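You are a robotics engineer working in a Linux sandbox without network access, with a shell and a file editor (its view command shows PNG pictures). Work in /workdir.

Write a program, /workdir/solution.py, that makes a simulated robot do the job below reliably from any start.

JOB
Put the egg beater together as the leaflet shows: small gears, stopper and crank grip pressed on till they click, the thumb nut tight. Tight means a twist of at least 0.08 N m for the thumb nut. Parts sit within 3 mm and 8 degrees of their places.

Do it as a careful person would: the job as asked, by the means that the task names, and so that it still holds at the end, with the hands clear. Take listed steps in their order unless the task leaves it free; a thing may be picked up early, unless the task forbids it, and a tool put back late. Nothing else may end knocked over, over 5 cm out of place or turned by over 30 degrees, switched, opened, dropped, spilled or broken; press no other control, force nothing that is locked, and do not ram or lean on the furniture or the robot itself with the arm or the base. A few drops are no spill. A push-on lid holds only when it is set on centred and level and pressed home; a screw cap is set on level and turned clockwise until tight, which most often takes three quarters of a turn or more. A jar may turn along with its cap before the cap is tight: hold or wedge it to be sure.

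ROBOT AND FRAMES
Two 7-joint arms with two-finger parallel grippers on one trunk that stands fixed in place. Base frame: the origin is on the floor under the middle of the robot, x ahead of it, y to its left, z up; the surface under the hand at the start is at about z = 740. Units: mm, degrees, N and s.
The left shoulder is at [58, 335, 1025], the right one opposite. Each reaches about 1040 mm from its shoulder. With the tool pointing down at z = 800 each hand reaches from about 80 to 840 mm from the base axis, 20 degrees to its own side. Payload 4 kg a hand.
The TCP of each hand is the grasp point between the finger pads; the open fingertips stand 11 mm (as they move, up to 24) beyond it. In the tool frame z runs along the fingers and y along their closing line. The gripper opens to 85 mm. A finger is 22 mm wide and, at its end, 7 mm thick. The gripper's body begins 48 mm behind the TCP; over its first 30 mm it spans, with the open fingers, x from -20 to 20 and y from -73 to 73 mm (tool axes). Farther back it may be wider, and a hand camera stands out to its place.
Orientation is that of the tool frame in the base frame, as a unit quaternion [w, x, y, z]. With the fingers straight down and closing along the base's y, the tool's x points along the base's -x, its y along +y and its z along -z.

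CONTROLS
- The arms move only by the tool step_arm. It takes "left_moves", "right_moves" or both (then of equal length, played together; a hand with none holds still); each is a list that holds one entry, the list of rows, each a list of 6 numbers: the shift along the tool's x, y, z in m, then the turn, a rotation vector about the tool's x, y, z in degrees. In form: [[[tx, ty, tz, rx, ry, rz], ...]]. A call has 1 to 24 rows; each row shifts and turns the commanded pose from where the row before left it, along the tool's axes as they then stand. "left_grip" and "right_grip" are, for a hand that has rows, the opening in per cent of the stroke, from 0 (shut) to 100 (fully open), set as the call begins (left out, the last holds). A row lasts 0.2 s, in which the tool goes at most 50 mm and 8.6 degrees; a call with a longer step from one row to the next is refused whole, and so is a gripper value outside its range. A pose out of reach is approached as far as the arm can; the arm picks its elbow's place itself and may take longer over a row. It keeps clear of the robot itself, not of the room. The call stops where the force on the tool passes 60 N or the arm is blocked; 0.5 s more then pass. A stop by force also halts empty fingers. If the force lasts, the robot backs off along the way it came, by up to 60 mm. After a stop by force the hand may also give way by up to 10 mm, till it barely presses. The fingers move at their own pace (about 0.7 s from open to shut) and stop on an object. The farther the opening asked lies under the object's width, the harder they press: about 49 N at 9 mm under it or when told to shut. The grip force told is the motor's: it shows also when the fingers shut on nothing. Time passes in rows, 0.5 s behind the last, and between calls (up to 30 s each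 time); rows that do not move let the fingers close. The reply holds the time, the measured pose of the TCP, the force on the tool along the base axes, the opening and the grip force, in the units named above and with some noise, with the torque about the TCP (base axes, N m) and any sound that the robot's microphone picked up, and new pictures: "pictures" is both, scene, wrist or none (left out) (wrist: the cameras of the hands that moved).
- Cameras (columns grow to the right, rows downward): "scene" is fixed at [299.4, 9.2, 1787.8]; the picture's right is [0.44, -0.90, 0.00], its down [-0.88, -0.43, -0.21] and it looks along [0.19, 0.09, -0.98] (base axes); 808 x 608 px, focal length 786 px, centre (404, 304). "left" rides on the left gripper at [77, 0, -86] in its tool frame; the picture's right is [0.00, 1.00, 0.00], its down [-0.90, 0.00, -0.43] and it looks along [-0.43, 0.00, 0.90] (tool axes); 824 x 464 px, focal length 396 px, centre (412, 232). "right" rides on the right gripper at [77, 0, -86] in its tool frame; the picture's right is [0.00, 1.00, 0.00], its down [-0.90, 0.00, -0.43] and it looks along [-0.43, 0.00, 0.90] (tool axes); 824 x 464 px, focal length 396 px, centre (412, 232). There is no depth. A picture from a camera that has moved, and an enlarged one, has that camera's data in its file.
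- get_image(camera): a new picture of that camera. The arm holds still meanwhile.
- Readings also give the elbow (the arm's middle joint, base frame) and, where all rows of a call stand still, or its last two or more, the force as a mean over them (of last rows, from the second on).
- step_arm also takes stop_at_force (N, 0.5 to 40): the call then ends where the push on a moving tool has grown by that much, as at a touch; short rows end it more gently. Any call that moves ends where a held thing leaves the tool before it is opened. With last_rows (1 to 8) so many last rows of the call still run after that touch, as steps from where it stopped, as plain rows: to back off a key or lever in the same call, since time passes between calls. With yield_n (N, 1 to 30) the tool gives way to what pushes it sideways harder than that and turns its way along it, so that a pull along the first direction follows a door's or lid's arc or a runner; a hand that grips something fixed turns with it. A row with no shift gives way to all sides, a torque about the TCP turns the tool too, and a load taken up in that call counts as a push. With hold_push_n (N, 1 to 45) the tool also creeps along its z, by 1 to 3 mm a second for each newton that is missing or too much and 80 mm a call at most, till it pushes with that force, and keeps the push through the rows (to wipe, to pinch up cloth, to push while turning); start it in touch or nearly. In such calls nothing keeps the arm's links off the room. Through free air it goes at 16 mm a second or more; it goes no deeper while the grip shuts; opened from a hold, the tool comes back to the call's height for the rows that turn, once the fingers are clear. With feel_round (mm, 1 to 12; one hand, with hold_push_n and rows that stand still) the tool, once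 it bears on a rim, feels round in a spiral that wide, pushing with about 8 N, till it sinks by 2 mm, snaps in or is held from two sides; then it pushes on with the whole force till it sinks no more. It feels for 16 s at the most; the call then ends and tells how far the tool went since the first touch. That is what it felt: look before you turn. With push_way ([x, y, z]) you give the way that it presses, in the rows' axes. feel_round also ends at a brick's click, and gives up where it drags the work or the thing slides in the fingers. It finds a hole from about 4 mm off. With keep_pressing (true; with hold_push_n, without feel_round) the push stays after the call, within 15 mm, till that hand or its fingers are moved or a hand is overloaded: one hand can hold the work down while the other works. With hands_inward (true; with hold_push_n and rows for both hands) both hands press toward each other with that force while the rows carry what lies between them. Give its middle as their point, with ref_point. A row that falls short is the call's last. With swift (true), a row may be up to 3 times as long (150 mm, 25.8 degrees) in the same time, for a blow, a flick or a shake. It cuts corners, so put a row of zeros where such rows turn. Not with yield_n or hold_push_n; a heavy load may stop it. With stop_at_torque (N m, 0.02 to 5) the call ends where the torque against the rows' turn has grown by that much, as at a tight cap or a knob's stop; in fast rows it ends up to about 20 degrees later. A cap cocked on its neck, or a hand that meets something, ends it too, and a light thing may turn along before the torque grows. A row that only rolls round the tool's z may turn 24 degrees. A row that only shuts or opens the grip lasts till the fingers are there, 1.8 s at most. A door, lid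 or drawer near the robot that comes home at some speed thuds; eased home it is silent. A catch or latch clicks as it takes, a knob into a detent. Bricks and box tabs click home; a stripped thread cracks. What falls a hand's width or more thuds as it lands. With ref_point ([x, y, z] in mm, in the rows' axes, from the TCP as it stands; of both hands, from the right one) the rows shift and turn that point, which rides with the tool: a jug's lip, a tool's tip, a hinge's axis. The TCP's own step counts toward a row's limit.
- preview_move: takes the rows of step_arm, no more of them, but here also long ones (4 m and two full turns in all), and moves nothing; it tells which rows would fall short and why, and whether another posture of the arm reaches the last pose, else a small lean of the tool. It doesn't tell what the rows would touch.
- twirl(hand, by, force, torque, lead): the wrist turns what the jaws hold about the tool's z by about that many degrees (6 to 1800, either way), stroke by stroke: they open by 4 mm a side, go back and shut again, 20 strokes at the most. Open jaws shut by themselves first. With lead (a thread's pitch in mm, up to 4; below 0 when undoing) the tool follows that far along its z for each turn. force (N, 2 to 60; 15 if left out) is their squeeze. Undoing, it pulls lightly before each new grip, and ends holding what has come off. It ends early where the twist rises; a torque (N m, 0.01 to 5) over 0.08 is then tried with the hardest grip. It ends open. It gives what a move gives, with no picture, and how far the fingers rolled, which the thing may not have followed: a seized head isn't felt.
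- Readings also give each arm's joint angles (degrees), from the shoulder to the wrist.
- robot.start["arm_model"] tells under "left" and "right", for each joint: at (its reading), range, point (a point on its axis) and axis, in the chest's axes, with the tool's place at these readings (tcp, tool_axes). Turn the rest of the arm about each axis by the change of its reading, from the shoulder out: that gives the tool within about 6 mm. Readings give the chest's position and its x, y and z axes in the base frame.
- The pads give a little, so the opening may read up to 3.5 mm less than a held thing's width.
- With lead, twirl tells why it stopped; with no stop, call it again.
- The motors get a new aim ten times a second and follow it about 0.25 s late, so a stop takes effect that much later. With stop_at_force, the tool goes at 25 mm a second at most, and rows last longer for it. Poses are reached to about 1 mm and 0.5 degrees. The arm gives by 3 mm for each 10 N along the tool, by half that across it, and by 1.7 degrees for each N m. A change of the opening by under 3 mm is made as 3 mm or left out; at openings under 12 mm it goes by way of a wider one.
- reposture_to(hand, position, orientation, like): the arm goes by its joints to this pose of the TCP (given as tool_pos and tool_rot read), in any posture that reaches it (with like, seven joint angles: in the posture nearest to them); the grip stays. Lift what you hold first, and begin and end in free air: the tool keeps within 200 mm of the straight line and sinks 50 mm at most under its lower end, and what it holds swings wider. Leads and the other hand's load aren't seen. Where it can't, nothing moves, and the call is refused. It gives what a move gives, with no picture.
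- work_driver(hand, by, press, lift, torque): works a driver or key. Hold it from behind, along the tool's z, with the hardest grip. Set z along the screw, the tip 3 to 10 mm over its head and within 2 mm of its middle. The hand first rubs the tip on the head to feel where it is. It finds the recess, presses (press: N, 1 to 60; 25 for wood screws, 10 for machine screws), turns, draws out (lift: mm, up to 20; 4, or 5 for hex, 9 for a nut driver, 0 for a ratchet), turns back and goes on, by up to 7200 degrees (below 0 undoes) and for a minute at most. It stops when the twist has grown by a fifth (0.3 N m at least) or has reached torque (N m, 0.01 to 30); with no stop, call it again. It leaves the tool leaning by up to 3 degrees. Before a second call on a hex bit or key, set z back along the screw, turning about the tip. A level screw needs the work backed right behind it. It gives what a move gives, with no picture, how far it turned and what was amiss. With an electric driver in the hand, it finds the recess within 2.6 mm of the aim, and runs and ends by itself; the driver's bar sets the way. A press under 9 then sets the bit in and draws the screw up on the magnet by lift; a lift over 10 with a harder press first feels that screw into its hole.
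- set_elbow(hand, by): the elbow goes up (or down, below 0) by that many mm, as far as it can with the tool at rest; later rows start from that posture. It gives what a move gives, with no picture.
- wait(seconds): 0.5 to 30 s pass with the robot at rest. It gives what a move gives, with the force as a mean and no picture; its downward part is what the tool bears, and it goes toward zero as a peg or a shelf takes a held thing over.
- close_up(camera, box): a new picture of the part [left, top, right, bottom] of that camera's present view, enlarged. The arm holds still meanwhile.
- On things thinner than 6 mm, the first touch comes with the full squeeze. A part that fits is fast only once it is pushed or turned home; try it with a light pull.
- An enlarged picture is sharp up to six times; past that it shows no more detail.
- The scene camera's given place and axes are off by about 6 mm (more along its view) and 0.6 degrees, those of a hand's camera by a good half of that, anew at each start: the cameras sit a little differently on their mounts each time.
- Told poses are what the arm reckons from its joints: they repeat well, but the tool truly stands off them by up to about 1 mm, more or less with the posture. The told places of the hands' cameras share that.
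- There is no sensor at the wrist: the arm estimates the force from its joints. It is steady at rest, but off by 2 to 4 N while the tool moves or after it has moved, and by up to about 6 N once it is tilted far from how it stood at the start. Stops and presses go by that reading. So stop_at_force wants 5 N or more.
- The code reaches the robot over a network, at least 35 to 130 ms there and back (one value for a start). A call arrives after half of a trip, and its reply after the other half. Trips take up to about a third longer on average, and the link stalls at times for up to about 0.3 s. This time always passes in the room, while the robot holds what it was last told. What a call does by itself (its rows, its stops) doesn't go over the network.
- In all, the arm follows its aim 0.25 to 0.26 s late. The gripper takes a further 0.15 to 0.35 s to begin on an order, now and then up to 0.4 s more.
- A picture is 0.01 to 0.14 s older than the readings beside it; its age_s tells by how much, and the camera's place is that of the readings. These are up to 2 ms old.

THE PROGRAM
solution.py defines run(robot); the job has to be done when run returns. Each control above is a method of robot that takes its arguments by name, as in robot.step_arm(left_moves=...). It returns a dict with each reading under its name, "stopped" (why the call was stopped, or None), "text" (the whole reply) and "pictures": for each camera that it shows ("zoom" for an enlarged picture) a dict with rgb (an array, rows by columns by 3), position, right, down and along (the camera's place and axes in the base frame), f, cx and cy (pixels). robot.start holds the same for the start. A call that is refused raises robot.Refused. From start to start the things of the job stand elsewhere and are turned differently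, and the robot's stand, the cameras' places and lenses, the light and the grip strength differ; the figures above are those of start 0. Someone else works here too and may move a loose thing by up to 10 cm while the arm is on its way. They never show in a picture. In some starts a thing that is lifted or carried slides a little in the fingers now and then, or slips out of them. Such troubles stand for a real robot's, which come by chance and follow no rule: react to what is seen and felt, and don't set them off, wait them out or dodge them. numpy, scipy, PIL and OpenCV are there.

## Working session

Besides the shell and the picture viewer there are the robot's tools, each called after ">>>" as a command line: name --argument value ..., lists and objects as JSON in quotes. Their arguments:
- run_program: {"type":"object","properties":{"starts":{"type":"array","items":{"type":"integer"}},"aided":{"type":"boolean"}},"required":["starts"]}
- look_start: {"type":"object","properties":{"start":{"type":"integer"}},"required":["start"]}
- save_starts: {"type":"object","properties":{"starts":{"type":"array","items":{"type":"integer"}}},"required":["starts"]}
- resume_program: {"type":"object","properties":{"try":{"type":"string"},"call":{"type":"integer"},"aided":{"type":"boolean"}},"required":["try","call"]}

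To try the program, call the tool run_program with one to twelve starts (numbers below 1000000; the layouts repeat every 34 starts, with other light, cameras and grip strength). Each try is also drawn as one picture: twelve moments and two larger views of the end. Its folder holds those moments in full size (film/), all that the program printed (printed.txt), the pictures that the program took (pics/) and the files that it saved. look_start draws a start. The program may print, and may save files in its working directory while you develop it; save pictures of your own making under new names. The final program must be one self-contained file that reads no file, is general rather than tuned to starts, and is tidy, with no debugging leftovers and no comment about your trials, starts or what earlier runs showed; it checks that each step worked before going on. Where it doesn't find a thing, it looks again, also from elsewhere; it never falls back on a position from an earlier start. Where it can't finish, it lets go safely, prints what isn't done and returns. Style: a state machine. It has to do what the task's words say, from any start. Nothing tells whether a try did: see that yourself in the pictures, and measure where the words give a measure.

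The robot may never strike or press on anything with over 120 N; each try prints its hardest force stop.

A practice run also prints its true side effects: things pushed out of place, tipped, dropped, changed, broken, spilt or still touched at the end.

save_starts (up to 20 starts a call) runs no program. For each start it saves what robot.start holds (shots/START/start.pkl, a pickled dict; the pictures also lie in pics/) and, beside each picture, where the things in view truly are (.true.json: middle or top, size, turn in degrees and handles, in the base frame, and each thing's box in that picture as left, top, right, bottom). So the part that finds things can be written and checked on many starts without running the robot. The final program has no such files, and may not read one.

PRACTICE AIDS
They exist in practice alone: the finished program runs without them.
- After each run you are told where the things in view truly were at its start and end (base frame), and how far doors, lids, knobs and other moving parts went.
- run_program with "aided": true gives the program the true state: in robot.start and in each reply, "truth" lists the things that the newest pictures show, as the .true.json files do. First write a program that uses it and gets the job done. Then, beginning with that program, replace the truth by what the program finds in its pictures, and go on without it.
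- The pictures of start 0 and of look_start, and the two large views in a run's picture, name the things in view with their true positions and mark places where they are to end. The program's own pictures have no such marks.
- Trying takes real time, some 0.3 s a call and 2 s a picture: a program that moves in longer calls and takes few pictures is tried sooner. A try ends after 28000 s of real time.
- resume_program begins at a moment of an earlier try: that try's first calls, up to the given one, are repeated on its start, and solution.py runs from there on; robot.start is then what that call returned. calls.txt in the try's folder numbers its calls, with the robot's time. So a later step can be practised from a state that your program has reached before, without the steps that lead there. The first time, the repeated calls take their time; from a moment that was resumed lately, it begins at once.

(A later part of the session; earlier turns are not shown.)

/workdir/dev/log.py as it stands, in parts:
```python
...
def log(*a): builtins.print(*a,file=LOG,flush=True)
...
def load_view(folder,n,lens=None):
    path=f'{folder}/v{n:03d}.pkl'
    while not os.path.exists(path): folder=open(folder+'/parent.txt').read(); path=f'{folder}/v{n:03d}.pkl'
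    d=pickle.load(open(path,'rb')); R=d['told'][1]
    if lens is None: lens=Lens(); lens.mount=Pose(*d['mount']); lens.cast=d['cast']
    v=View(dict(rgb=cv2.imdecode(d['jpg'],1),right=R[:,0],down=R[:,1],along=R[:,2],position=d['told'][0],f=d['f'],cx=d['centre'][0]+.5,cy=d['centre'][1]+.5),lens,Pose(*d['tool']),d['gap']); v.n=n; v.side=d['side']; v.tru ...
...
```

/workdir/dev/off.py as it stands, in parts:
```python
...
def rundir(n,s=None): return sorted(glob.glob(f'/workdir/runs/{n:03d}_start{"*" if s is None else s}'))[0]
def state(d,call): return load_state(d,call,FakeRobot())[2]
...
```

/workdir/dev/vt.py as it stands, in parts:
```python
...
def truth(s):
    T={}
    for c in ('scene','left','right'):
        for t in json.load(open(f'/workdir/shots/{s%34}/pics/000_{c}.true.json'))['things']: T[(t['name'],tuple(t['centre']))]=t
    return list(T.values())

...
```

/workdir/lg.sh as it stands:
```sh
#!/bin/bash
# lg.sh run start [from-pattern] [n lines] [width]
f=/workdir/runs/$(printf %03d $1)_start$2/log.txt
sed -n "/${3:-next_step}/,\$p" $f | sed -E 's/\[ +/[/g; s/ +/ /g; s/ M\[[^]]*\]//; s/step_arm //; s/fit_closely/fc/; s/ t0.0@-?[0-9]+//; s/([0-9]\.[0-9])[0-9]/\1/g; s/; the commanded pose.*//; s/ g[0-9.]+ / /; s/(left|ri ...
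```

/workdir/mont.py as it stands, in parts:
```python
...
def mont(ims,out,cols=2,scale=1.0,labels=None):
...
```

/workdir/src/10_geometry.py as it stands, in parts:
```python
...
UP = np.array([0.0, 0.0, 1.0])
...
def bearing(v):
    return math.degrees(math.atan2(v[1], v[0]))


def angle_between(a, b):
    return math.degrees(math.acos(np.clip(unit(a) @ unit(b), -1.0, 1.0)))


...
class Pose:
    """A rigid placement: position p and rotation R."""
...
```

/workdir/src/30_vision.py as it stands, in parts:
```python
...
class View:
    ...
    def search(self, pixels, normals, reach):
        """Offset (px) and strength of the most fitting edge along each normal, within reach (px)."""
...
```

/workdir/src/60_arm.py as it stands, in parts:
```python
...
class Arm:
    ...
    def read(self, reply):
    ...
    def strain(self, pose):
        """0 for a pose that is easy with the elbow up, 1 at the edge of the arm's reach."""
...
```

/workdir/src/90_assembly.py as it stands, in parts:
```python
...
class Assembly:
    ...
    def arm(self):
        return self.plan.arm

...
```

```bash
cd /workdir; ./lg.sh 24 11 '== press @318' 130 170; cat dev/log.py dev/off.py
```

```text
== press @318 t828 second small gear pressed on 
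 #320 r {'g': 0.0} -> [753.9 -139.9 901.1] F[1. 1.7 -0.5] gap 0.0 
 #322 r {'stop_at_f': 6.0} -> [753.6 -139.4 876.2] F[1.3 1.6 3.6] gap 0.0 
 #323 r {'hold_push': 25.0} -> [754.4 -139.1 874.7] F[-2.3 -0.3 24.6] gap 0.0 
 #324 r {'hold_push': 45.0} -> [754.7 -139.3 874.1] F[-9.2 -2.5 45.6] gap 0.0 heard: snap
== check @325 t856 second small gear pressed on 
 fc deck v70,71 f3 [746.9 -96.5 833. ] y91.3 d[0.6 0.4 0. ] a0.2 ok 0.9
 fit deck v70,71 f4 [746.9 -96.5 832.8] y91.3 d[0.0 -0.0 -0.1] a0.0 ok 0.9
 fc small gear v70,71 f6 [747.7 -139.7 837.4 ] t0.5@-124 y135.6 d[-0.2 -0.3 -0.4] a0.9 ok 0.9
 fc whisk v70,71 f3 [747.5 -139.8 832.8] y6.6 d[-0.0 -0.0 0. ] a0.0 ok 0.8
== judge @333 t866 second small gear pressed on offset [0.2 0.5] tilt 0.5 fastened True
== locate @333 t866 stopper pressed in 
 #336 reposture_to REFUSED it found no way there; nothing moved
 #337 reposture_to REFUSED it found no way there; nothing moved
 recognise stopper v72,73 0.6 [416.2 35.2 741.0] y3.2
== pick @344 t886 stopper pressed in right cost 1.8 w24L20 relay False way [0. 0. 1.] tool-tilt 20
 #349 r {'g': 40.0} -> [418.8 -120.3 901.3] F[1. 1.2 1.1] gap 34.4 
 #350 r {'g': 40.0} -> [434.4 35.7 816. ] F[0.9 4.1 -0.5] gap 34.4 
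 fc stopper v74 f3 [415.9 34.7 741.0] y3.2 d[-0.3 -0.5 -0. ] a0.0 ok 0.7
 #353 r {'stop_at_f': 9.0} -> [419.2 34.9 774.1] F[0.5 3.9 -1.6] gap 34.4 
 #354 r {'g': 0.0} -> [419.3 34.8 773.8] F[0.4 3.7 -1.1] gap 22.9 
== align @358 t909 stopper pressed in 
 fc stopper v75 f5 [783.8 -26.9 840.3] t1.1@44 y-162.8 d[-2.3 0.3 -2.3] a1.5 ok 0.9
 fc deck v76 f3 [746.9 -95.5 833. ] y91.0 d[0.0 0.9 0. ] a0.3 ok 0.8
 fit deck v76 f4 [746.9 -97.0 831.6] y91.0 d[-0.0 -1.4 -1.3] a0.0 ok 0.9
 height 8.5
 #367 r {'stop_at_f': 8.0} -> [784.6 -29. 863.2] F[1.2 2.2 5.5] gap 24.1 
 height 1.5
 #368 r {'g': 40.0} -> [784.3 -29.1 863.2] F[1.9 3.1 -0.4] gap 34.4 
== check @369 t924 stopper pressed in 
 fc deck v77,78 f3 [747.2 -97. 833. ] y91.1 d[0.3 0.0 0. ] a0.1 ok 0.8
 fit deck v77,78 f4 [747.2 -96.9 833.2] y91.1 d[-0.0 0.0 0.2] a0.0 ok 0.8
 fc stopper v77,78 f6 [786.1 -26.4 829.0] t3.6@-81 y-158.5 d[-0.2 0.7 -0.7] a5.8 ok 0.8
== judge @375 t929 stopper pressed in offset [0.8 0.8 ] tilt 3.6 fastened False
== press @375 t929 stopper pressed in 
 #377 r {'g': 0.0} -> [787.7 -26.6 898.7] F[1.6 0.9 1.2] gap 0.0 
 #379 r {'stop_at_f': 6.0} -> [789.5 -26. 873.3] F[1.7 1.4 2.5] gap 0.0 
 #380 r {'hold_push': 25.0} -> [797.5 -25.4 870.7] F[5.7 1.1 24.8] gap 0.0 
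 #381 r {'hold_push': 45.0} -> [809.4 -26.1 867. ] F[0.9 1. 3.4] gap 0.0 STOP the arm was blocked
 #382 r {} -> [809.3 -25.8 911.4] F[2.4 2.4 -1.1] gap 0.0 stops so far: 1
== check @382 t953 stopper pressed in 
 #384 r {'g': 100.0} -> [740.1 -32.8 909.1] F[2.9 2.9 -0.3] gap 85.1 stops so far: 1
 #387 r {'g': 100.0} -> [759.5 -81.9 898.1] F[3. 0.2 1.1] gap 85.1 stops so far: 1
 fc deck v79,80 f3 [746.9 -97.8 833. ] y91.6 d[-0.2 -0.8 0. ] a0.5 ok 0.9
 fit deck v79,80 f4 [746.9 -97.8 833.3 ] y91.6 d[-0.0 -0.0 0.3 ] a0.0 ok 0.8
 fc stopper v79,80 f6 [785.1 -27.4 828.3] t2.2@-100 y-157.9 d[-0.1 -0.5 -0.7] a1.7 ok 0.9
== judge @388 t959 stopper pressed in offset [0.3 0.0] tilt 2.2 fastened True
== locate @388 t959 crank wheel on the post 
 #390 r {} -> [382.2 -521.6 1069.8] F[0.7 2.2 -0.2] gap 85.1 stops so far: 1
 #392 l {'g': 100.0} -> [554.4 205.1 881.1] F[-0.4 0.5 -0.7] gap 85.1 stops so far: 1
 #395 l {'g': 100.0} -> [510.6 237.7 878.6] F[-1.7 0.3 0.2] gap 85.1 stops so far: 1
 recognise crank wheel v81,82 0.8 [509.8 213.7 748.2] y-30.7
== pick @396 t978 crank wheel on the post left cost 3.2 w30L30 relay False way [0. 0. 1.] tool-tilt 30
 #398 l {'g': 47.1} -> [537.4 212.7 825.4] F[-1.3 1.3 -0.4] gap 40.0 stops so far: 1
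 fc crank wheel v83 f3 [510.1 213.2 748.2] y-30.8 d[0.2 -0.5 -0. ] a0.1 ok 0.9
 #400 l {} -> [526.4 213.5 805.6] F[-1.2 1.1 -0.3] gap 40.0 stops so far: 1
 #401 l {'stop_at_f': 9.0} -> [515.5 212.6 786.4] F[-1.6 0.1 0. ] gap 40.0 stops so far: 1
 #402 l {'g': 0.0} -> [515.6 212.6 786.5] F[-1.4 0.2 0.7] gap 30.0 stops so far: 1
 #403 l {} -> [515.6 212.5 831.6] F[-1.5 0. -0.9] gap 30.0 stops so far: 1
 #406 l {} -> [655.4 26.3 909. ] F[-0.9 0.8 -1.1] gap 30.0 stops so far: 1
 #407 l {} -> [745. -92.1 923.7] F[-0.2 0.2 1. ] gap 30.0 stops so far: 1
== align @407 t1000 crank wheel on the post 
 fc crank wheel v84 f5 [746.8 -96.1 884.5 ] t1.0@-54 y92.6 d[-1.1 0.8 -0.9] a1.6 ok 0.7
 fc deck v85 f3 [747.9 -97.4 833. ] y92.4 d[0.9 0.3 0. ] a0.8 ok 0.9
 fit deck v85 f4 [747.9 -97.5 832.7] y92.4 d[0.0 -0.0 -0.2] a0.0 ok 0.9
 #410 l {} -> [744.8 -93.4 916.3] F[-1. 1.1 0.6] gap 30.0 stops so far: 1
 #411 l {} -> [746.2 -91.6 914.9] F[0.2 1. -0.7] gap 30.0 stops so far: 1
 #412 l {} -> [745.6 -93.4 917.7] F[-0.4 0.8 -0.2] gap 30.0 stops so far: 1
 height 41.8
 #413 l {'stop_at_f': 8.0} -> [744.9 -93.4 906.4] F[-1. 0.5 0.4] gap 30.0 stops so far: 1
 height 30.5
 #414 l {} -> [747. -92.8 906.5] F[-0.3 1.7 0. ] gap 30.0 stops so far: 1
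 #415 l {} -> [745. -93.1 904.8] F[-0.5 1.1 0.6] gap 30.0 stops so far: 1
 #416 l {} -> [746.3 -92.3 906.5] F[-0.5 1.1 0.3] gap 30.0 stops so far: 1
 #417 l {'stop_at_f': 8.0} -> [745.8 -92.8 880.6] F[-1.1 1. 4.7] gap 30.0 stops so far: 1
 #418 l {'stop_at_f': 8.0} -> [746. -92.7 879.7] F[-3.5 2.7 10.2] gap 30.0 stops so far: 1
 height 3.8
 #419 l {'g': 47.1} -> [745.9 -92.6 879.4] F[-0.8 1.3 1.4] gap 40.3 stops so far: 1
 #420 l {} -> [733.7 -73.1 911. ] F[-0.7 1.2 0.1] gap 40.3 stops so far: 1
== check @420 t1027 crank wheel on the post 
 #422 l {} -> [378.7 519.7 1068.5] F[-0.7 0.4 -0.5] gap 40.3 stops so far: 1
 #424 r {'g': 100.0} -> [731.5 -107.4 970.7] F[1.3 1.3 0.4] gap 85.1 stops so far: 1
 #427 r {'g': 100.0} -> [703.2 -56.9 966. ] F[3. 1. -0.1] gap 85.1 stops so far: 1
 fc deck v86,87 f3 [747.3 -97.3 833. ] y91.6 d[-0.6 0.1 0. ] a0.7 ok 0.8
 fit deck v86,87 f4 [747.3 -97.3 832.9] y91.6 d[0. -0.0 -0.0] a0.0 ok 0.8
 fc crank wheel v86,87 f6 [747.9 -98.0 841.7] t3.6@113 y90.7 d[0.4 -0.9 0.9] a3.8 ok 0.8
 #430 r {'g': 100.0} -> [702.9 -55.8 967.5] F[2.3 1.4 0. ] gap 85.1 stops so far: 1
 #433 r {'g': 100.0} -> [734.5 -123.2 968.7] F[2.9 1.9 -0.1] gap 85.1 stops so far: 1
 recognise crank wheel v88,89 0.6 [747.5 -97.2 841.5] y7.7
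== judge @434 t1046 crank wheel on the post offset [0.2 4.6] tilt 0.0 fastened False
== pick @434 t1047 crank wheel on the post right cost 2.4 w30L20 relay False way [0. 0. 1.] tool-tilt 20
 #436 r {'g': 47.1} -> [729.8 -89.7 922. ] F[1.9 2.4 0.6] gap 40.0 stops so far: 1
 fc crank wheel v90 f3 [747.4 -96.8 841.5] y7.6 d[-0.1 0.3 0. ] a0.1 ok 0.5
 #438 r {} -> [737.7 -93.8 900.1] F[2.3 2. -0.2] gap 40.0 stops so far: 1
 #439 r {'stop_at_f': 9.0} -> [745.9 -94.1 883.4] F[-0.7 2.1 5.5] gap 40.3 stops so far: 1
 #440 r {'stop_at_f': 9.0} -> [745.1 -95.2 881.8] F[1.8 3.2 6.8] gap 40.3 stops so far: 1
 #441 r {'g': 0.0} -> [744.9 -96. 885.5] F[-1.6 1.6 9.3] gap 14.1 stops so far: 1
== recover @441 t1062 crank wheel on the post TROUBLE the fingers missed the crank wheel at pick:2132
 #442 r {'g': 28.4} -> [744.8 -95.2 888.8] F[0.1 2.6 0.1] gap 24.4 stops so far: 1
 #443 r {} -> [729.7 -90.4 918.2] F[3. 3.3 -1.7] gap 24.4 stops so far: 1
== look_afresh @443 t1068 crank wheel on the post 
 #445 r {'g': 100.0} -> [720. -196.7 1054.2] F[1.6 2.9 0. ] gap 85.1 stops so far: 1
 #448 r {'g': 100.0} -> [618.6 -70. 1035.1] F[0.6 0.6 -0.1] gap 85.1 stops so far: 1
 find_large deck plate 0.9 [748.1 -97.1 832.9] y91.8
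 fc deck v91,92 f3 [748.1 -97.1 833. ] y91.8 d[0.0 0. 0. ] a0.0 ok 0.7
 fit deck v91,92 f4 [748.1 -97.1 833.0] y91.8 d[-0.0 -0.0 0.0] a0.0 ok 0.7
 #451 r {} -> [381.2 -520.7 1069.6] F[1.4 1.4 1.5] gap 85.1 stops so far: 1
 #453 l {'g': 100.0} -> [539.8 -11.6 1056.8] F[0.1 1.8 -1.5] gap 84.7 stops so far: 1
 #456 l {'g': 100.0} -> [637.4 191.9 1057.2] F[0.3 1.8 0.3] gap 84.7 stops so far: 1
 #459 l {'g': 100.0} -> [722.8 -27.5 1039.1] F[-1. 1.4 0.1] gap 84.7 stops so far: 1
 #462 l {} -> [381.8 521.6 1071.3] F[-1. 0.3 0.2] gap 84.7 stops so far: 1
 #464 r {'g': 100.0} -> [543.9 -170.3 1055.1] F[2.4 1.1 -0.2] gap 85.1 stops so far: 1
 #467 r {'g': 100.0} -> [647.2 -370.4 1057.3] F[2. 2.8 0.7] gap 85.1 stops so far: 1
 #470 r {'g': 100.0} -> [804. -146.3 1057. ] F[0.7 -0.5 -0.4] gap 85.1 stops so far: 1
== take_stock @471 t1096 crank wheel on the post 
 find_large mat 0.8 [604.2 -90.3 740. ] y1.0
 fit leaflet v93,94,95,96 f3 [847.3 -82.0 740. ] y-7.1 d[-0.4 2.9 0. ] a0.0 ok 0.7
 find_large leaflet 0.7 [847.3 -82. 740. ] y-7.1
 fit whisk stand v93,94,95,96 f3 [708.2 -323.7 748. ] y90.9 d[0.2 -0.1 0. ] a0.0 ok 0.8
 find_parts crank wheel [('[656.3 -572.4 737.6] t4.6@-171 y-5.4', 0.3)]
 find_parts crank grip [('[538.7 -294.3 759.6] t87.2@30 y-57.0', 0.7)]
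 find_parts thumb nut [('[563.5 -343.8 749.3] y5.9', 0.6)]
 find_parts collar [('[641.6 -144.7 748.8 ] t6.3@163 y-0.7', 0.7)]
 #473 r {'g': 100.0} -> [670.7 -574.3 875.3] F[0.4 0.9 0. ] gap 85.1 stops so far: 1
 #476 r {'g': 100.0} -> [636.3 -578.2 869.9] F[2.4 1.8 -0.9] gap 85.1 stops so far: 1
 recognise crank wheel v99,100 0.2 [659.1 -590.2 754.9] t32.4@-32 y27.0
 #479 r {'g': 100.0} -> [547.2 -296.8 851.3] F[2.4 1.3 -0.9] gap 85.1 stops so far: 1
 #482 r {'g': 100.0} -> [547.1 -265. 846.7] F[0.5 2.4 -1.1] gap 85.1 stops so far: 1
 recognise crank grip v101,102 0.8 [536.6 -295.2 755.7] t85.4@30 y-54.1
 #485 r {'g': 100.0} -> [550.6 -344.5 844.2] F[1.3 4.3 -0.3] gap 85.1 stops so far: 1


# ---- dev: logging
import pickle, time, builtins, io, sys, os, traceback
LOG=open('log.txt','w') if 'OFFLINE' not in globals() else sys.stdout; T0=time.time(); CALLS=[0]; TRUTH={}; NV=[0]; STOP_AFTER=None
np.set_printoptions(precision=2,suppress=True,linewidth=220)
def log(*a): builtins.print(*a,file=LOG,flush=True)
def pack(v): return dict(jpg=cv2.imencode('.png',v.rgb)[1],told=(v.told.p,v.told.R),f=v.f,centre=v.centre,tool=(v.tool.p,v.tool.R),gap=v.gap,side=getattr(v,'side',None),mount=(v.lens.mount.p,v.lens.mount.R),cast=v.lens.cast)
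def ps(p): return f"{p.p} t{p.tilt:.1f}@{bearing(p.axis):.0f} y{p.yaw:.1f}"
KINDS={k.name:k for k in (MAT_KIND,LEAFLET,STAND,TUB,DECK,WHISK,GEAR,STOPPER,WHEEL,COLLAR,NUT,GRIP,PLATE)}
SHAPES={id(k.shape):k for k in KINDS.values()}
class Spy:
    def __init__(s,r): s._r=r; s.start=r.start; s.Refused=r.Refused
    def __getattr__(s,n):
        f=getattr(s._r,n)
        def call(**k):
            CALLS[0]+=1
            try: r=f(**k)
            except s.Refused as e: log(f'   #{CALLS[0]} {n} REFUSED {e}'); raise
            if 'truth' in r and r.get('pictures'): TRUTH['now']=r['truth']
            opts={a:b for a,b in k.items() if not a.endswith('_moves') and a not in('position','orientation','like','push_way','hand','ref_point')}
            if n not in('preview_move','get_image','close_up'):
                side=k.get('hand') or ('left' if 'left_moves' in k else 'right')
                extra=[l for l in r['text'].split('\n') if l.strip() and not l.startswith(('left_','right_','time','chest','truth')) and 'joints allow' not in l]
                if (opts and list(opts.values())!=[100.0] and n!='reposture_to') or r['stopped'] or extra:
                    log(f"   #{CALLS[0]} {n} {side[0]} { {a[:9]:(round(b,1) if isinstance(b,float) else b) for a,b in opts.items()} } -> {np.array(r[side+'_tool_pos'])} F{np.array(r[side+'_contact_force'])} M{np.array(r[side+'_moment'])} gap {r[side+'_finger_gap']} g{r[side+'_grasp_force']}",'STOP '+r['stopped'].split(': ')[-1][:70] if r['stopped'] and 'as was asked' not in r['stopped'] else 'TOUCH' if r['stopped'] else '',' / '.join(l for l in extra if not l.startswith('stopped in row'))[:200])
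            elif n=='preview_move' and 'fall short' in r['text']: log(f'   #{CALLS[0]} preview short')
            return r
        return call
class Saver(pickle.Pickler):
    def persistent_id(s,o):
        if isinstance(o,Kind): return ('kind',o.name)
        if isinstance(o,Spy): return ('robot',)
        if isinstance(o,BaseException): return ('class','Trouble')
        if isinstance(o,Grasp): return ('grasp',)+next((k.name,i) for k in KINDS.values() if k.holds and o.hold in k.holds for i,g in enumerate(grasps(k)) if g is o)
        if isinstance(o,View): return ('view',o.n,o.lens)
        if isinstance(o,type) and globals().get(o.__name__) is o and o.__name__ not in('Rotation',): return ('class',o.__name__)
class Loader(pickle.Unpickler):
    def persistent_load(s,i):
        if i[0]=='kind': return KINDS[i[1]]
        if i[0]=='robot': return s.robot
        if i[0]=='grasp': return grasps(KINDS[i[1]])[i[2]]
        if i[0]=='class': return globals()[i[1]]
        if i[0]=='view': return load_view(s.folder,i[1],i[2])
def load_view(folder,n,lens=None):
    path=f'{folder}/v{n:03d}.pkl'
    while not os.path.exists(path): folder=open(folder+'/parent.txt').read(); path=f'{folder}/v{n:03d}.pkl'
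    d=pickle.load(open(path,'rb')); R=d['told'][1]
    if lens is None: lens=Lens(); lens.mount=Pose(*d['mount']); lens.cast=d['cast']
    v=View(dict(rgb=cv2.imdecode(d['jpg'],1),right=R[:,0],down=R[:,1],along=R[:,2],position=d['told'][0],f=d['f'],cx=d['centre'][0]+.5,cy=d['centre'][1]+.5),lens,Pose(*d['tool']),d['gap']); v.n=n; v.side=d['side']; v.truth=d.get('truth'); return v
def load_state(folder,call,robot):
    l=Loader(open(f'{folder}/s{call:04d}.pkl','rb')); l.robot=robot; l.folder=folder
    return l.load()
_look=Arm.look
def look(self,*a,**k):
    v=_look(self,*a,**k); NV[0]+=1; v.n=NV[0]; v.side=self.side
    pickle.dump(dict(pack(v),truth=TRUTH.get('now')),open(f'v{v.n:03d}.pkl','wb')); return v
Arm.look=look
QUIET=[1 if 'OFFLINE' in globals() else 0]
def spy_on(name,text):
    f=globals()[name]
    def g(*a,**k):
        QUIET[0]+=1
        try: r=f(*a,**k)
        finally: QUIET[0]-=1
        if not QUIET[0]: log('   '+name,text(r,*a,**k))
        return r
    globals()[name]=g
def gdesc(g): t=g.holding[0]; return f"{'S' if t.angle(g.taking[0])>1 else ''}w{g.hold.width}{'b' if g.hold.from_below else ''}L{angle_between(t.axis,UP if g.hold.from_below else -UP)*(-1 if t.R[2,0]<0 else 1):.0f}"
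def vs(views): return 'v'+','.join(str(v.n) for v in views[:4])
for _n in('fit','fit_closely'): spy_on(_n,lambda r,shape,pose,views,reach,freedom=FREE,*a,**k: f"{SHAPES[id(shape)].name} {vs(views)} f{freedom.shape[1]} {ps(r[0])} d{r[0].p-pose.p} a{r[0].angle(pose):.1f} ok {r[1]:.2f}")
spy_on('recognise',lambda r,kind,near,spread,views,*a,**k: f"{kind.name} {vs(views)} {r[1]:.2f} {r[0] and ps(r[0].pose)}")
spy_on('find_large',lambda r,kind,*a,**k: f"{kind.name} {r[1]:.2f} {ps(r[0].pose)}")
spy_on('find_parts',lambda r,kind,*a,**k: f"{kind.name} {[(ps(t.pose),round(m,2)) for t,m in r]}")
spy_on('calibrate',lambda r,shape,pose,views: f"{ps(r[0])} {r[1]:.2f} mount {views[0].lens.mount.p} {np.degrees(Rotation.from_matrix(views[0].lens.mount.R).as_rotvec())}")
def _state(name):
    f=getattr(Assembly,name)
    def g(self,*a):
        extra=''
        if name=='pick': p=self.plan; extra=f"{p.arm.side} cost {p.cost:.1f} {gdesc(p.grasp)} relay {self.relaying} way {p.way_out} tool-tilt {angle_between((self.part.pose@p.taking).axis,-UP):.0f}"
        if name=='recover': extra='TROUBLE '+str(self.trouble)[:200]+' at '+' '.join(f'{f.name}:{f.lineno}' for f in traceback.extract_tb(self.trouble.__traceback__)[1:] if f.name!='g')
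        if name=='judge': extra=f'offset {np.array(self.work.offset(self.step))} tilt {self.part.pose.tilt:.1f} fastened {self.step.fastened}'
        log(f"== {name} @{CALLS[0]} t{time.time()-T0:.0f}",self.step.name if self.step else '',extra,*a)
        if not os.path.exists(f's{CALLS[0]:04d}.pkl'): Saver(open(f's{CALLS[0]:04d}.pkl','wb')).dump((name,NV[0],self))
        if STOP_AFTER and name=='next_step' and any(s.done and STOP_AFTER in s.name for s in self.work.steps): return None
        return f(self,*a)
    g.raw=f; g.__name__=name; setattr(Assembly,name,g)
for _n in 'survey calibrate look_afresh take_stock next_step locate choose_grasp sight_tub pick lay_down carry align set_down press tighten check judge finish recover look_it_over'.split():
    if hasattr(Assembly,_n): _state(_n)
_height=Assembly.height
def height(self):
    h=_height(self); log(f'   height {h:.2f}'); return h
Assembly.height=height
def run(robot):
    try: Assembly(Spy(robot)).run()
    except Exception: log(traceback.format_exc()); builtins.print(traceback.format_exc()[-300:])
    log('real',time.time()-T0)
# offline: exec(open('/workdir/dev/off.py').read())
OFFLINE=True
exec(open('/workdir/dev/vt.py').read()); load_all(); load('dev/log.py')
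class FakeRobot:
    Refused=RuntimeError
    def __init__(s,n=0): s.start=pickle.load(open(f'/workdir/shots/{n%34}/start.pkl','rb'))
def rundir(n,s=None): return sorted(glob.glob(f'/workdir/runs/{n:03d}_start{"*" if s is None else s}'))[0]
def state(d,call): return load_state(d,call,FakeRobot())[2]
def show(views,things,out='/workdir/v/a.png',cols=2,scale=1.0,tol=0.3): mont([draw(v,[(t.shape,t.pose) for t in things],tol) for v in views],out,cols,scale,[v.n for v in views])
import re
def stock(d):
    l=Loader(open(d+'/stock.pkl','rb')); l.robot=FakeRobot(); l.folder=d; job=l.load()[2]
    for m in list(re.finditer(r'fit (deck|whisk stand) v\[(.*?)\] L',open(d+'/log.txt').read())):
        th=job.world.the(KINDS[m[1]]); V=[load_view(d,n) for n in eval(m[2])]; lens=job.arms[V[0].side=='right'].lens
        for v in V: v.lens=lens
        th.pose=calibrate(th.shape,Pose((*th.pose.p[:2],759 if th.kind is DECK else 748)).spun(th.pose.yaw),V)[0]
    return job
def cases(kinds=None,runs=(14,)):
    for d in sorted(sum([glob.glob(f'/workdir/runs/{r:03d}_*') for r in runs],[])):
        if not os.path.exists(d+'/parts.pkl'): continue
        job=stock(d)
        for name,t,ns in pickle.load(open(d+'/parts.pkl','rb')):
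            if kinds is None or KINDS[name] in kinds:
                V=[load_view(d,n) for n in ns]
                for v in V: v.lens=job.arms[v.side=='right'].lens
                yield d,job,KINDS[name],t,V
```

```bash
cd /workdir; cat > dev/x1.py <<'E'
exec(open('/workdir/dev/off.py').read())
d=rundir(24,11)
V=[load_view(d,n) for n in (79,86,87,88,89,90)]
for v in V:
    print(v.n,[(t['name'],np.round(t.get('middle',t.get('top')),1).tolist(),t.get('size'),t.get('turn')) for t in v.truth if any(k in t['name'] for k in ('whisk','gear','wheel','deck','stopper'))] if isinstance(v.truth,list) else v.truth)
mont([v.rgb for v in V],'/workdir/v/a.png',2,1.0,[v.n for v in V])
E
python3 dev/x1.py 2>&1 | cut -c1-900; grep -n "#38[01] " runs/024_start11/log.txt
```

```text
Traceback (most recent call last):
  File "/workdir/dev/x1.py", line 5, in <module>
    print(v.n,[(t['name'],np.round(t.get('middle',t.get('top')),1).tolist(),t.get('size'),t.get('turn')) for t in v.truth if any(k in t['name'] for k in ('whisk','gear','wheel','deck','stopper'))] if isinstance(v.truth,list) else v.truth)
                          ~~~~~~~~^^^^^^^^^^^^^^^^^^^^^^^^^^^^^^^^
TypeError: unsupported operand type(s) for *: 'NoneType' and 'float'
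235:   #380 step_arm r {'hold_push': 25.0} -> [797.5 -25.4 870.7] F[ 5.7  1.1 24.8] M[-0.28  0.03 -0.04] gap 0.0 g37.1  
236:   #381 step_arm r {'hold_push': 45.0} -> [809.4 -26.1 867. ] F[0.9 1.  3.4] M[-0.19  0.15 -0.04] gap 0.0 g37.6 STOP the arm was blocked; the commanded pose is now the measured one heard: snap / stops so far: 1
```

View /workdir/v/a.png

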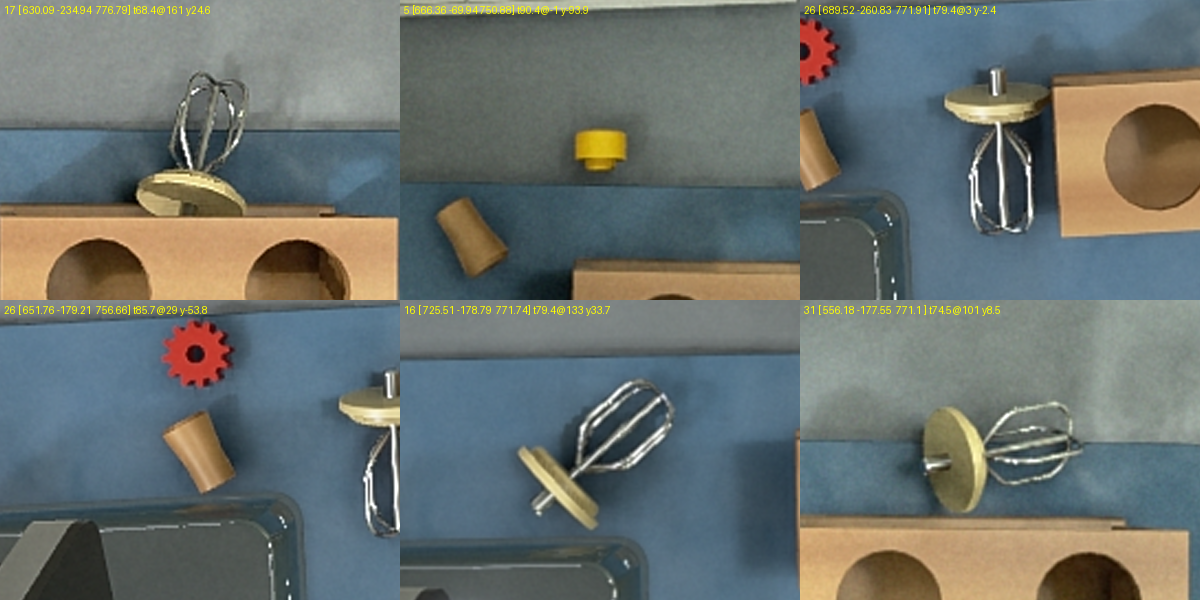

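```bash
cd /workdir; cat > dev/x1.py <<'E'
exec(open('/workdir/dev/off.py').read())
d=rundir(24,11)
V=[load_view(d,n) for n in (79,86,87,88,89,90)]
print(V[1].truth[0])
for v in V:
    print(v.n,[{k:x for k,x in t.items() if k in('name','middle','middle_mm','centre','size','turn','turn_deg','size_mm')}.values() for t in v.truth if any(k in t['name'] for k in ('whisk','gear','wheel','deck','stopper'))])
mont([v.rgb for v in V],'/workdir/v/a.png',2,1.0,[v.n for v in V])
E
python3 dev/x1.py 2>&1 | sed 's/dict_values//g' | cut -c1-900
```

```text
{'name': 'beater tub', 'centre': [748.0, -98.0, 788.0], 'size': [170.0, 110.0, 80.0], 'yaw': -88.0, 'tilt': 0, 'foot_top_z': [748.0, 828.0]}
79 [(['gear deck', [748.0, -98.0, 848.0], [174.0, 120.0, 53.0]]), (['whisk head', [751.0, -142.0, 810.0], [48.0, 48.0, 78.0]]), (['whisk head', [733.0, -61.0, 843.0], [48.0, 48.0, 78.0]]), (['crank wheel', [527.0, 204.0, 764.0], [95.0, 59.0, 33.0]]), (['small gear', [751.0, -142.0, 843.0], [27.0, 27.0, 12.0]]), (['small gear', [705.0, -62.0, 862.0], [27.0, 27.0, 12.0]]), (['filler stopper', [786.0, -27.0, 837.0], [24.0, 24.0, 18.0]]), (['whisk stand', [709.0, -324.0, 782.0], [160.0, 68.0, 69.0]])]
86 [(['gear deck', [748.0, -97.0, 848.0], [174.0, 120.0, 53.0]]), (['whisk head', [737.0, -153.0, 812.0], [48.0, 48.0, 78.0]]), (['whisk head', [736.0, -58.0, 829.0], [48.0, 48.0, 78.0]]), (['crank wheel', [748.0, -79.0, 858.0], [95.0, 59.0, 33.0]]), (['small gear', [751.0, -139.0, 840.0], [27.0, 27.0, 12.0]]), (['small gear', [716.0, -55.0, 856.0], [27.0, 27.0, 12.0]]), (['filler stopper', [786.0, -27.0, 837.0], [24.0, 24.0, 18.0]]), (['whisk stand', [709.0, -324.0, 782.0], [160.0, 68.0, 69.0]])]
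87 [(['gear deck', [748.0, -97.0, 848.0], [174.0, 120.0, 53.0]]), (['whisk head', [737.0, -153.0, 812.0], [48.0, 48.0, 78.0]]), (['whisk head', [736.0, -58.0, 829.0], [48.0, 48.0, 78.0]]), (['crank wheel', [748.0, -79.0, 858.0], [95.0, 59.0, 33.0]]), (['small gear', [751.0, -139.0, 840.0], [27.0, 27.0, 12.0]]), (['small gear', [716.0, -55.0, 856.0], [27.0, 27.0, 12.0]]), (['filler stopper', [786.0, -27.0, 837.0], [24.0, 24.0, 18.0]]), (['whisk stand', [709.0, -324.0, 782.0], [160.0, 68.0, 69.0]])]
88 [(['gear deck', [748.0, -97.0, 848.0], [174.0, 120.0, 53.0]]), (['whisk head', [737.0, -153.0, 812.0], [48.0, 48.0, 78.0]]), (['whisk head', [736.0, -58.0, 829.0], [48.0, 48.0, 78.0]]), (['crank wheel', [748.0, -79.0, 858.0], [95.0, 59.0, 33.0]]), (['small gear', [751.0, -139.0, 840.0], [27.0, 27.0, 12.0]]), (['small gear', [716.0, -55.0, 856.0], [27.0, 27.0, 12.0]]), (['filler stopper', [786.0, -27.0, 837.0], [24.0, 24.0, 18.0]]), (['whisk stand', [709.0, -324.0, 782.0], [160.0, 68.0, 69.0]])]
89 [(['gear deck', [748.0, -97.0, 848.0], [174.0, 120.0, 53.0]]), (['whisk head', [737.0, -153.0, 812.0], [48.0, 48.0, 78.0]]), (['whisk head', [736.0, -58.0, 829.0], [48.0, 48.0, 78.0]]), (['crank wheel', [748.0, -79.0, 858.0], [95.0, 59.0, 33.0]]), (['small gear', [751.0, -139.0, 840.0], [27.0, 27.0, 12.0]]), (['small gear', [716.0, -55.0, 856.0], [27.0, 27.0, 12.0]]), (['filler stopper', [786.0, -27.0, 837.0], [24.0, 24.0, 18.0]]), (['whisk stand', [709.0, -324.0, 782.0], [160.0, 68.0, 69.0]])]
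90 [(['gear deck', [748.0, -97.0, 848.0], [174.0, 120.0, 53.0]]), (['whisk head', [737.0, -153.0, 812.0], [48.0, 48.0, 78.0]]), (['whisk head', [736.0, -58.0, 829.0], [48.0, 48.0, 78.0]]), (['crank wheel', [748.0, -79.0, 858.0], [95.0, 59.0, 33.0]]), (['small gear', [751.0, -139.0, 840.0], [27.0, 27.0, 12.0]]), (['small gear', [716.0, -55.0, 856.0], [27.0, 27.0, 12.0]]), (['filler stopper', [786.0, -27.0, 837.0], [24.0, 24.0, 18.0]]), (['whisk stand', [709.0, -324.0, 782.0], [160.0, 68.0, 69.0]])]
```

View /workdir/v/a.png

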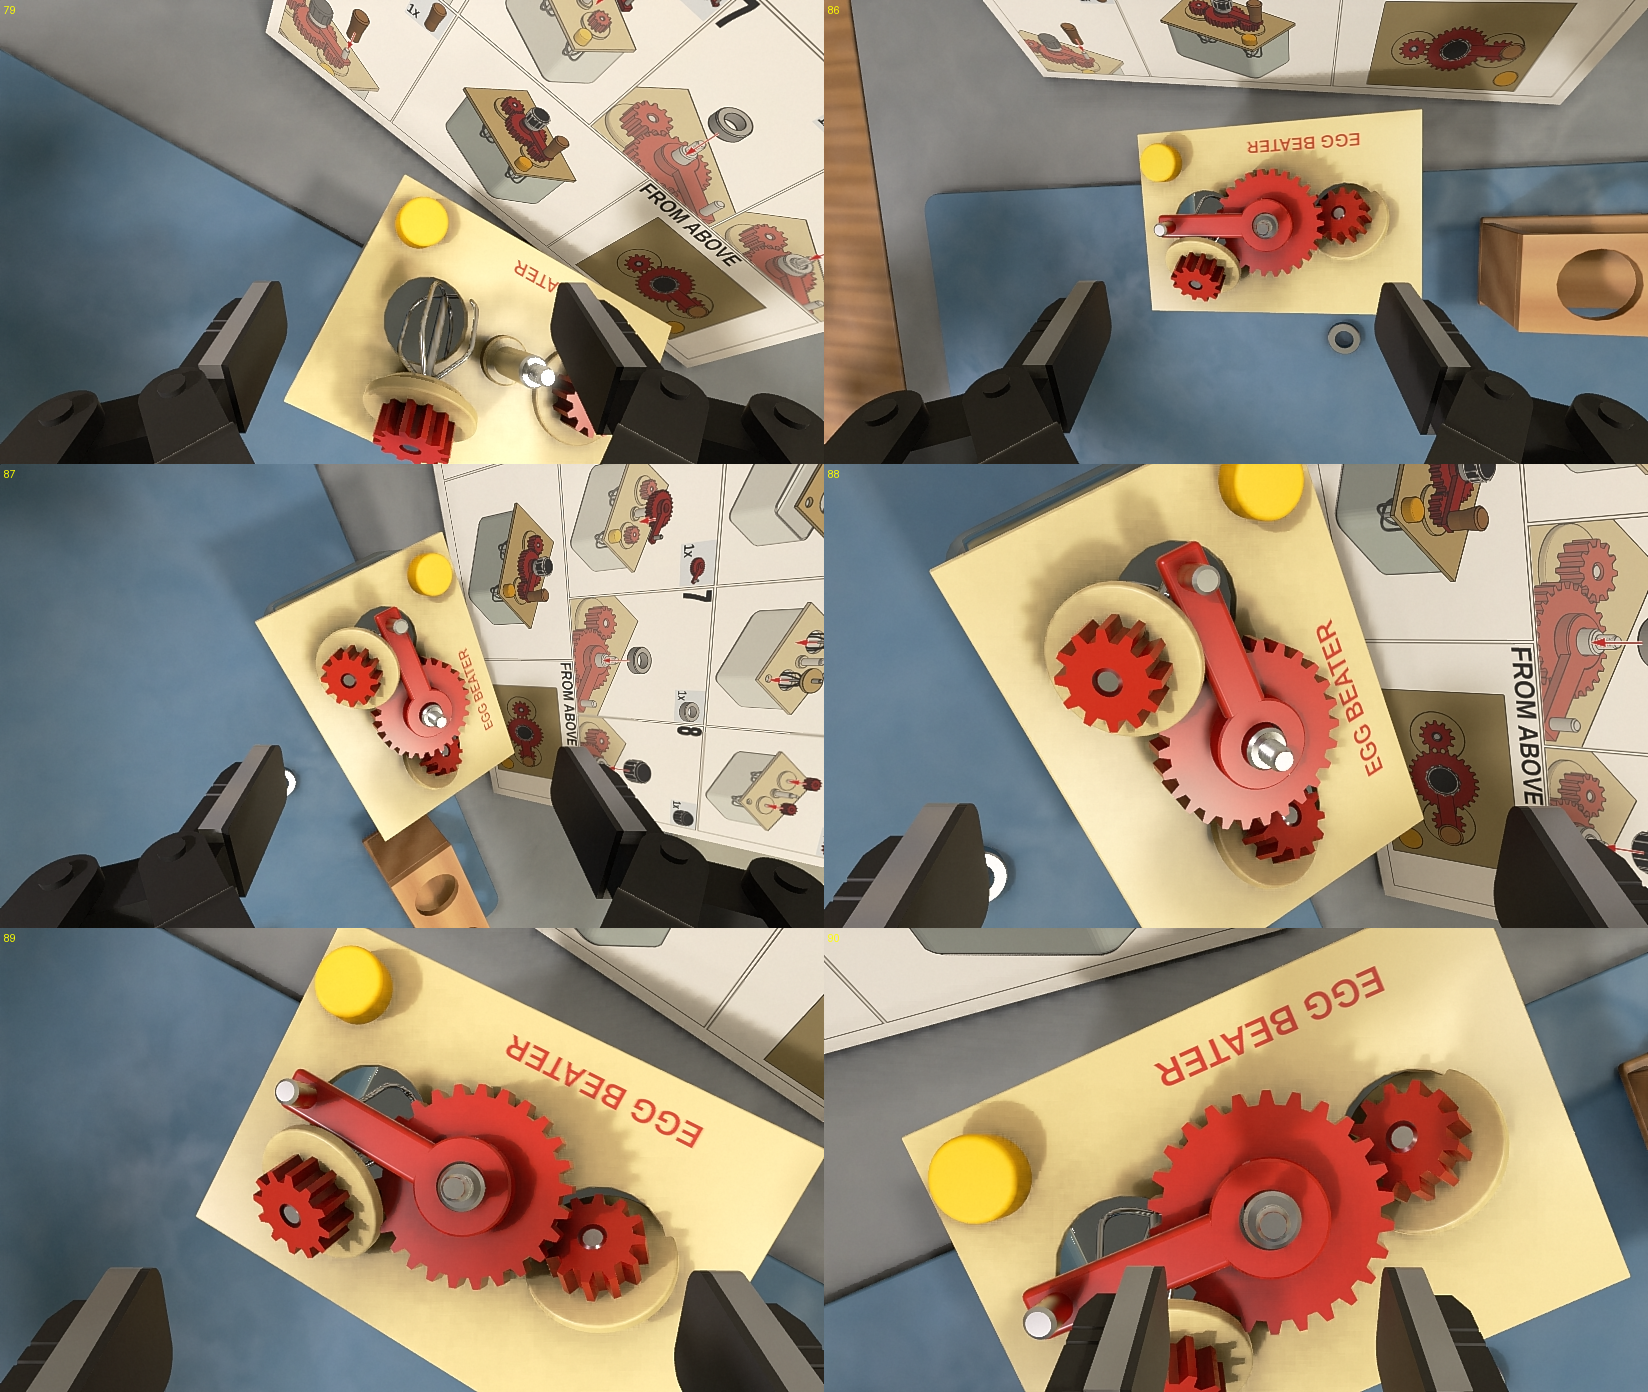

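```bash
cd /workdir; cat > dev/x1.py <<'E'
exec(open('/workdir/dev/off.py').read())
for d in sorted(glob.glob('/workdir/runs/024_*')):
    L=open(d+'/log.txt').read().split('\n')
    for i,l in enumerate(L):
        if l.startswith('== press'):
            call=int(re.search(r'@(\d+)',l)[1])
            out=[]
            for m in L[i+1:i+8]:
                if m.startswith('=='): break
                r=re.search(r"step_arm (.) \{'(stop_at_f|hold_push)': ([\d.]+)\} -> \[(.*?)\] F\[(.*?)\]",m)
                if r: out.append((r[1],np.array(r[4].split(),float),np.array(r[5].split(),float),'snap' in m))
                if 'step_arm' in m and "'hold" not in m and 'stop_at' not in m and ("left_grip" in m or "right_gri" in m): p0=np.array(re.search(r"-> \[(.*?)\]",m)[1].split(),float)
            nxt=next(int(re.search(r'@(\d+)',m)[1]) for m in L[i+1:] if m.startswith('=='))
            job=state(d,nxt); arm=job.arms[out[0][0]=='r']
            t=Pose(out[0][1],arm.tool.R)
            print(d[-7:],l.split()[4][:6],out[0][0],out[0][1].round(),f'lean {angle_between(t.axis,-UP):.0f}@{bearing(t.axis):.0f} strain {arm.strain(t):.2f} q{arm.joints[[2,3,4,5]].round()}',*[f"{(o[1]-out[0][1]).round(1)}F{o[2].round()}{'*'*o[3]}" for o in out[1:]])
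E
python3 dev/x1.py 2>&1 | sed 's/  */ /g; s/\. / /g; s/\.\]/]/g' | cut -c1-200
```

```text
_start0 first l [531 5 875] lean 1@12 strain 0.00 q[-41 72 32 70] [ 0.4 -0.4 -0.5]F[-5 5 24] [ 1 -0.4 -1.5]F[-9 10 45]*
_start0 second r [529 -83 874] lean 1@79 strain 0.00 q[ 98 84 -73 100] [ 0.5 -0.1 -0.4]F[-3 -2 25] [ 0.4 0 -1.8]F[-7 -2 44]*
_start0 stoppe l [573 31 871] lean 0@60 strain 0.00 q[-10 66 8 67] [ 1.9 -0.5 -0.3]F[-5 5 25] [ 4 -0.8 -1.4]F[-8 8 44]*
_start0 crank l [550 25 916] lean 0@-18 strain 0.00 q[12 67 -8 73] [ 2.1 0.3 -2.7]F[-6 4 26]*
start10 first r [415 -13 875] lean 0@75 strain 0.00 q[ 20 94 -13 56] [ 0.6 0.8 -0.4]F[-4 -3 24] [ 0.6 0.9 -1.6]F[-8 -5 46]*
start10 second r [438 -99 875] lean 0@15 strain 0.00 q[-38 98 23 57] [ 0.6 0.5 -1.4]F[-3 -5 25]*
start10 stoppe l [446 22 872] lean 0@-71 strain 0.00 q[-11 90 7 58] [ 0.4 -0.2 -1.5]F[-4 2 24]*
start11 first r [752 -53 876] lean 10@3 strain 0.86 q[ -62 27 -116 -85] [ 0.6 0.3 -1.3]F[-3 -0 25] [ 0.7 0.3 -2.3]F[-7 -1 45]*
start11 second r [ 754 -139 876] lean 10@1 strain 0.60 q[ -69 41 -112 -84] [ 0.8 0.3 -1.5]F[-2 -0 25] [ 1.1 0.1 -2.1]F[-9 -2 46]*
start11 stoppe r [790 -26 873] lean 25@28 strain 0.50 q[-0 36 -3 58] [ 8 0.6 -2.6]F[ 6 1 25] [19.9 -0.1 -6.3]F[1 1 3]*
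start16 first r [ 643 -176 874] lean 0@8 strain 0.00 q[-0 64 0 68] [ 1 0.3 -0.4]F[-8 -2 26] [ 1.8 0.5 -1.5]F[-12 -4 45]*
start16 second r [639 -87 875] lean 0@8 strain 0.23 q[-2 57 2 72] [ 2.4 0.7 -0.6]F[-6 -4 25] [ 3 1.3 -1.6]F[-9 -6 45]*
start16 stoppe r [ 608 -201 871] lean 0@177 strain 0.00 q[ 9 74 -7 66] [ 0.2 0.2 -1.4]F[-9 -1 25]*
start16 crank r [ 647 -189 915] lean 0@138 strain 0.13 q[-10 58 7 77] [ 1.9 0 -2.1]F[-6 -3 24]*
start17 first r [504 -43 875] lean 1@-173 strain 0.00 q[-59 79 43 75] [ 0.3 0.9 -1.2]F[-4 -5 24]*
start17 second r [418 -38 874] lean 0@106 strain 0.00 q[-80 94 56 79] [ 0 0.3 -1.2]F[-3 -4 25]*
start17 stoppe r [530 -84 871] lean 0@-45 strain 0.00 q[-15 81 11 62] [ 0.3 1.2 -1.3]F[-7 -2 28]*
start23 first l [487 90 875] lean 0@30 strain 0.00 q[-12 90 8 57] [ 0.8 -0.8 -0.4]F[-7 3 27] [ 1.1 -1.3 -1.5]F[-9 3 47]*
start23 second l [482 1 875] lean 0@87 strain 0.00 q[ 15 81 -10 61] [ 0.6 -0.5 -0.6]F[-5 1 24] [ 1.7 -0.8 -1.6]F[-10 8 45]*
start23 stoppe l [530 112 872] lean 0@74 strain 0.00 q[-32 83 23 64] [ 1 -0.1 -1.3]F[-4 5 25]*
start26 first r [ 592 -180 875] lean 0@45 strain 0.00 q[ 24 76 -17 66] [ 0.5 0.2 -1.5]F[-8 -1 26]*
start26 second r [586 -90 874] lean 0@-90 strain 0.00 q[ 5 69 -4 68] [ 1.8 0.7 -1.3]F[-5 -1 25]*
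start26 stoppe r [ 554 -206 871] lean 0@27 strain 0.00 q[-37 86 27 62] [ 0.7 0.3 -0.5]F[-7 -2 25] [ 0.6 0.1 -1.7]F[-11 -4 44]*
start26 crank r [ 595 -193 915] lean 0@124 strain 0.00 q[-42 71 28 75] [ 1.4 0.4 -2.1]F[-4 -1 25]*
start31 first l [432 99 875] lean 0@-75 strain 0.00 q[-44 100 28 57] [ 0.3 -0.5 -0.4]F[-4 2 25] [ 0.7 -0.8 -1.5]F[-7 4 46]*
start31 second l [430 10 875] lean 0@15 strain 0.00 q[-36 89 24 62] [ 0.4 -0.5 -1.1]F[-3 4 26]*
start31 stoppe l [473 122 872] lean 0@15 strain 0.00 q[-5 96 3 55] [ 0.2 0.1 -1.4]F[-3 4 26]*
start31 crank l [443 116 915] lean 1@7 strain 0.00 q[-13 97 6 60] [ 1.2 -0.1 -2.3]F[-2 1 24]*
_start4 first l [585 -0 875] lean 0@41 strain 0.22 q[-48 57 40 79] [ 0.7 -0.7 -0.6]F[-3 2 24] [ 0.9 -0.8 -1.7]F[-8 5 45]*
_start4 second r [636 -71 875] lean 0@49 strain 0.32 q[-3 56 2 73] [ 0.5 0.4 -0.3]F[-5 -3 25] [ 1 0.5 -1.3]F[-10 -5 45]*
_start5 first l [499 127 875] lean 0@-57 strain 0.00 q[-102 90 74 102] [ 0.5 -0.5 -1.3]F[-3 2 25]*
_start5 second l [410 125 875] lean 0@-132 strain 0.00 q[ 48 108 -26 55] [ 1.4 -0.7 -0.6]F[-2 1 24] [ 1.8 -0.7 -1.7]F[-6 2 45]*
_start5 stoppe l [526 86 872] lean 0@-15 strain 0.00 q[-8 82 6 61] [ 0.3 -0.4 -1.6]F[-6 4 25]*
_start5 crank l [515 123 915] lean 0@-75 strain 0.00 q[ 16 85 -10 65] [ 1.5 -0.4 -1.7]F[-3 3 24]*
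```

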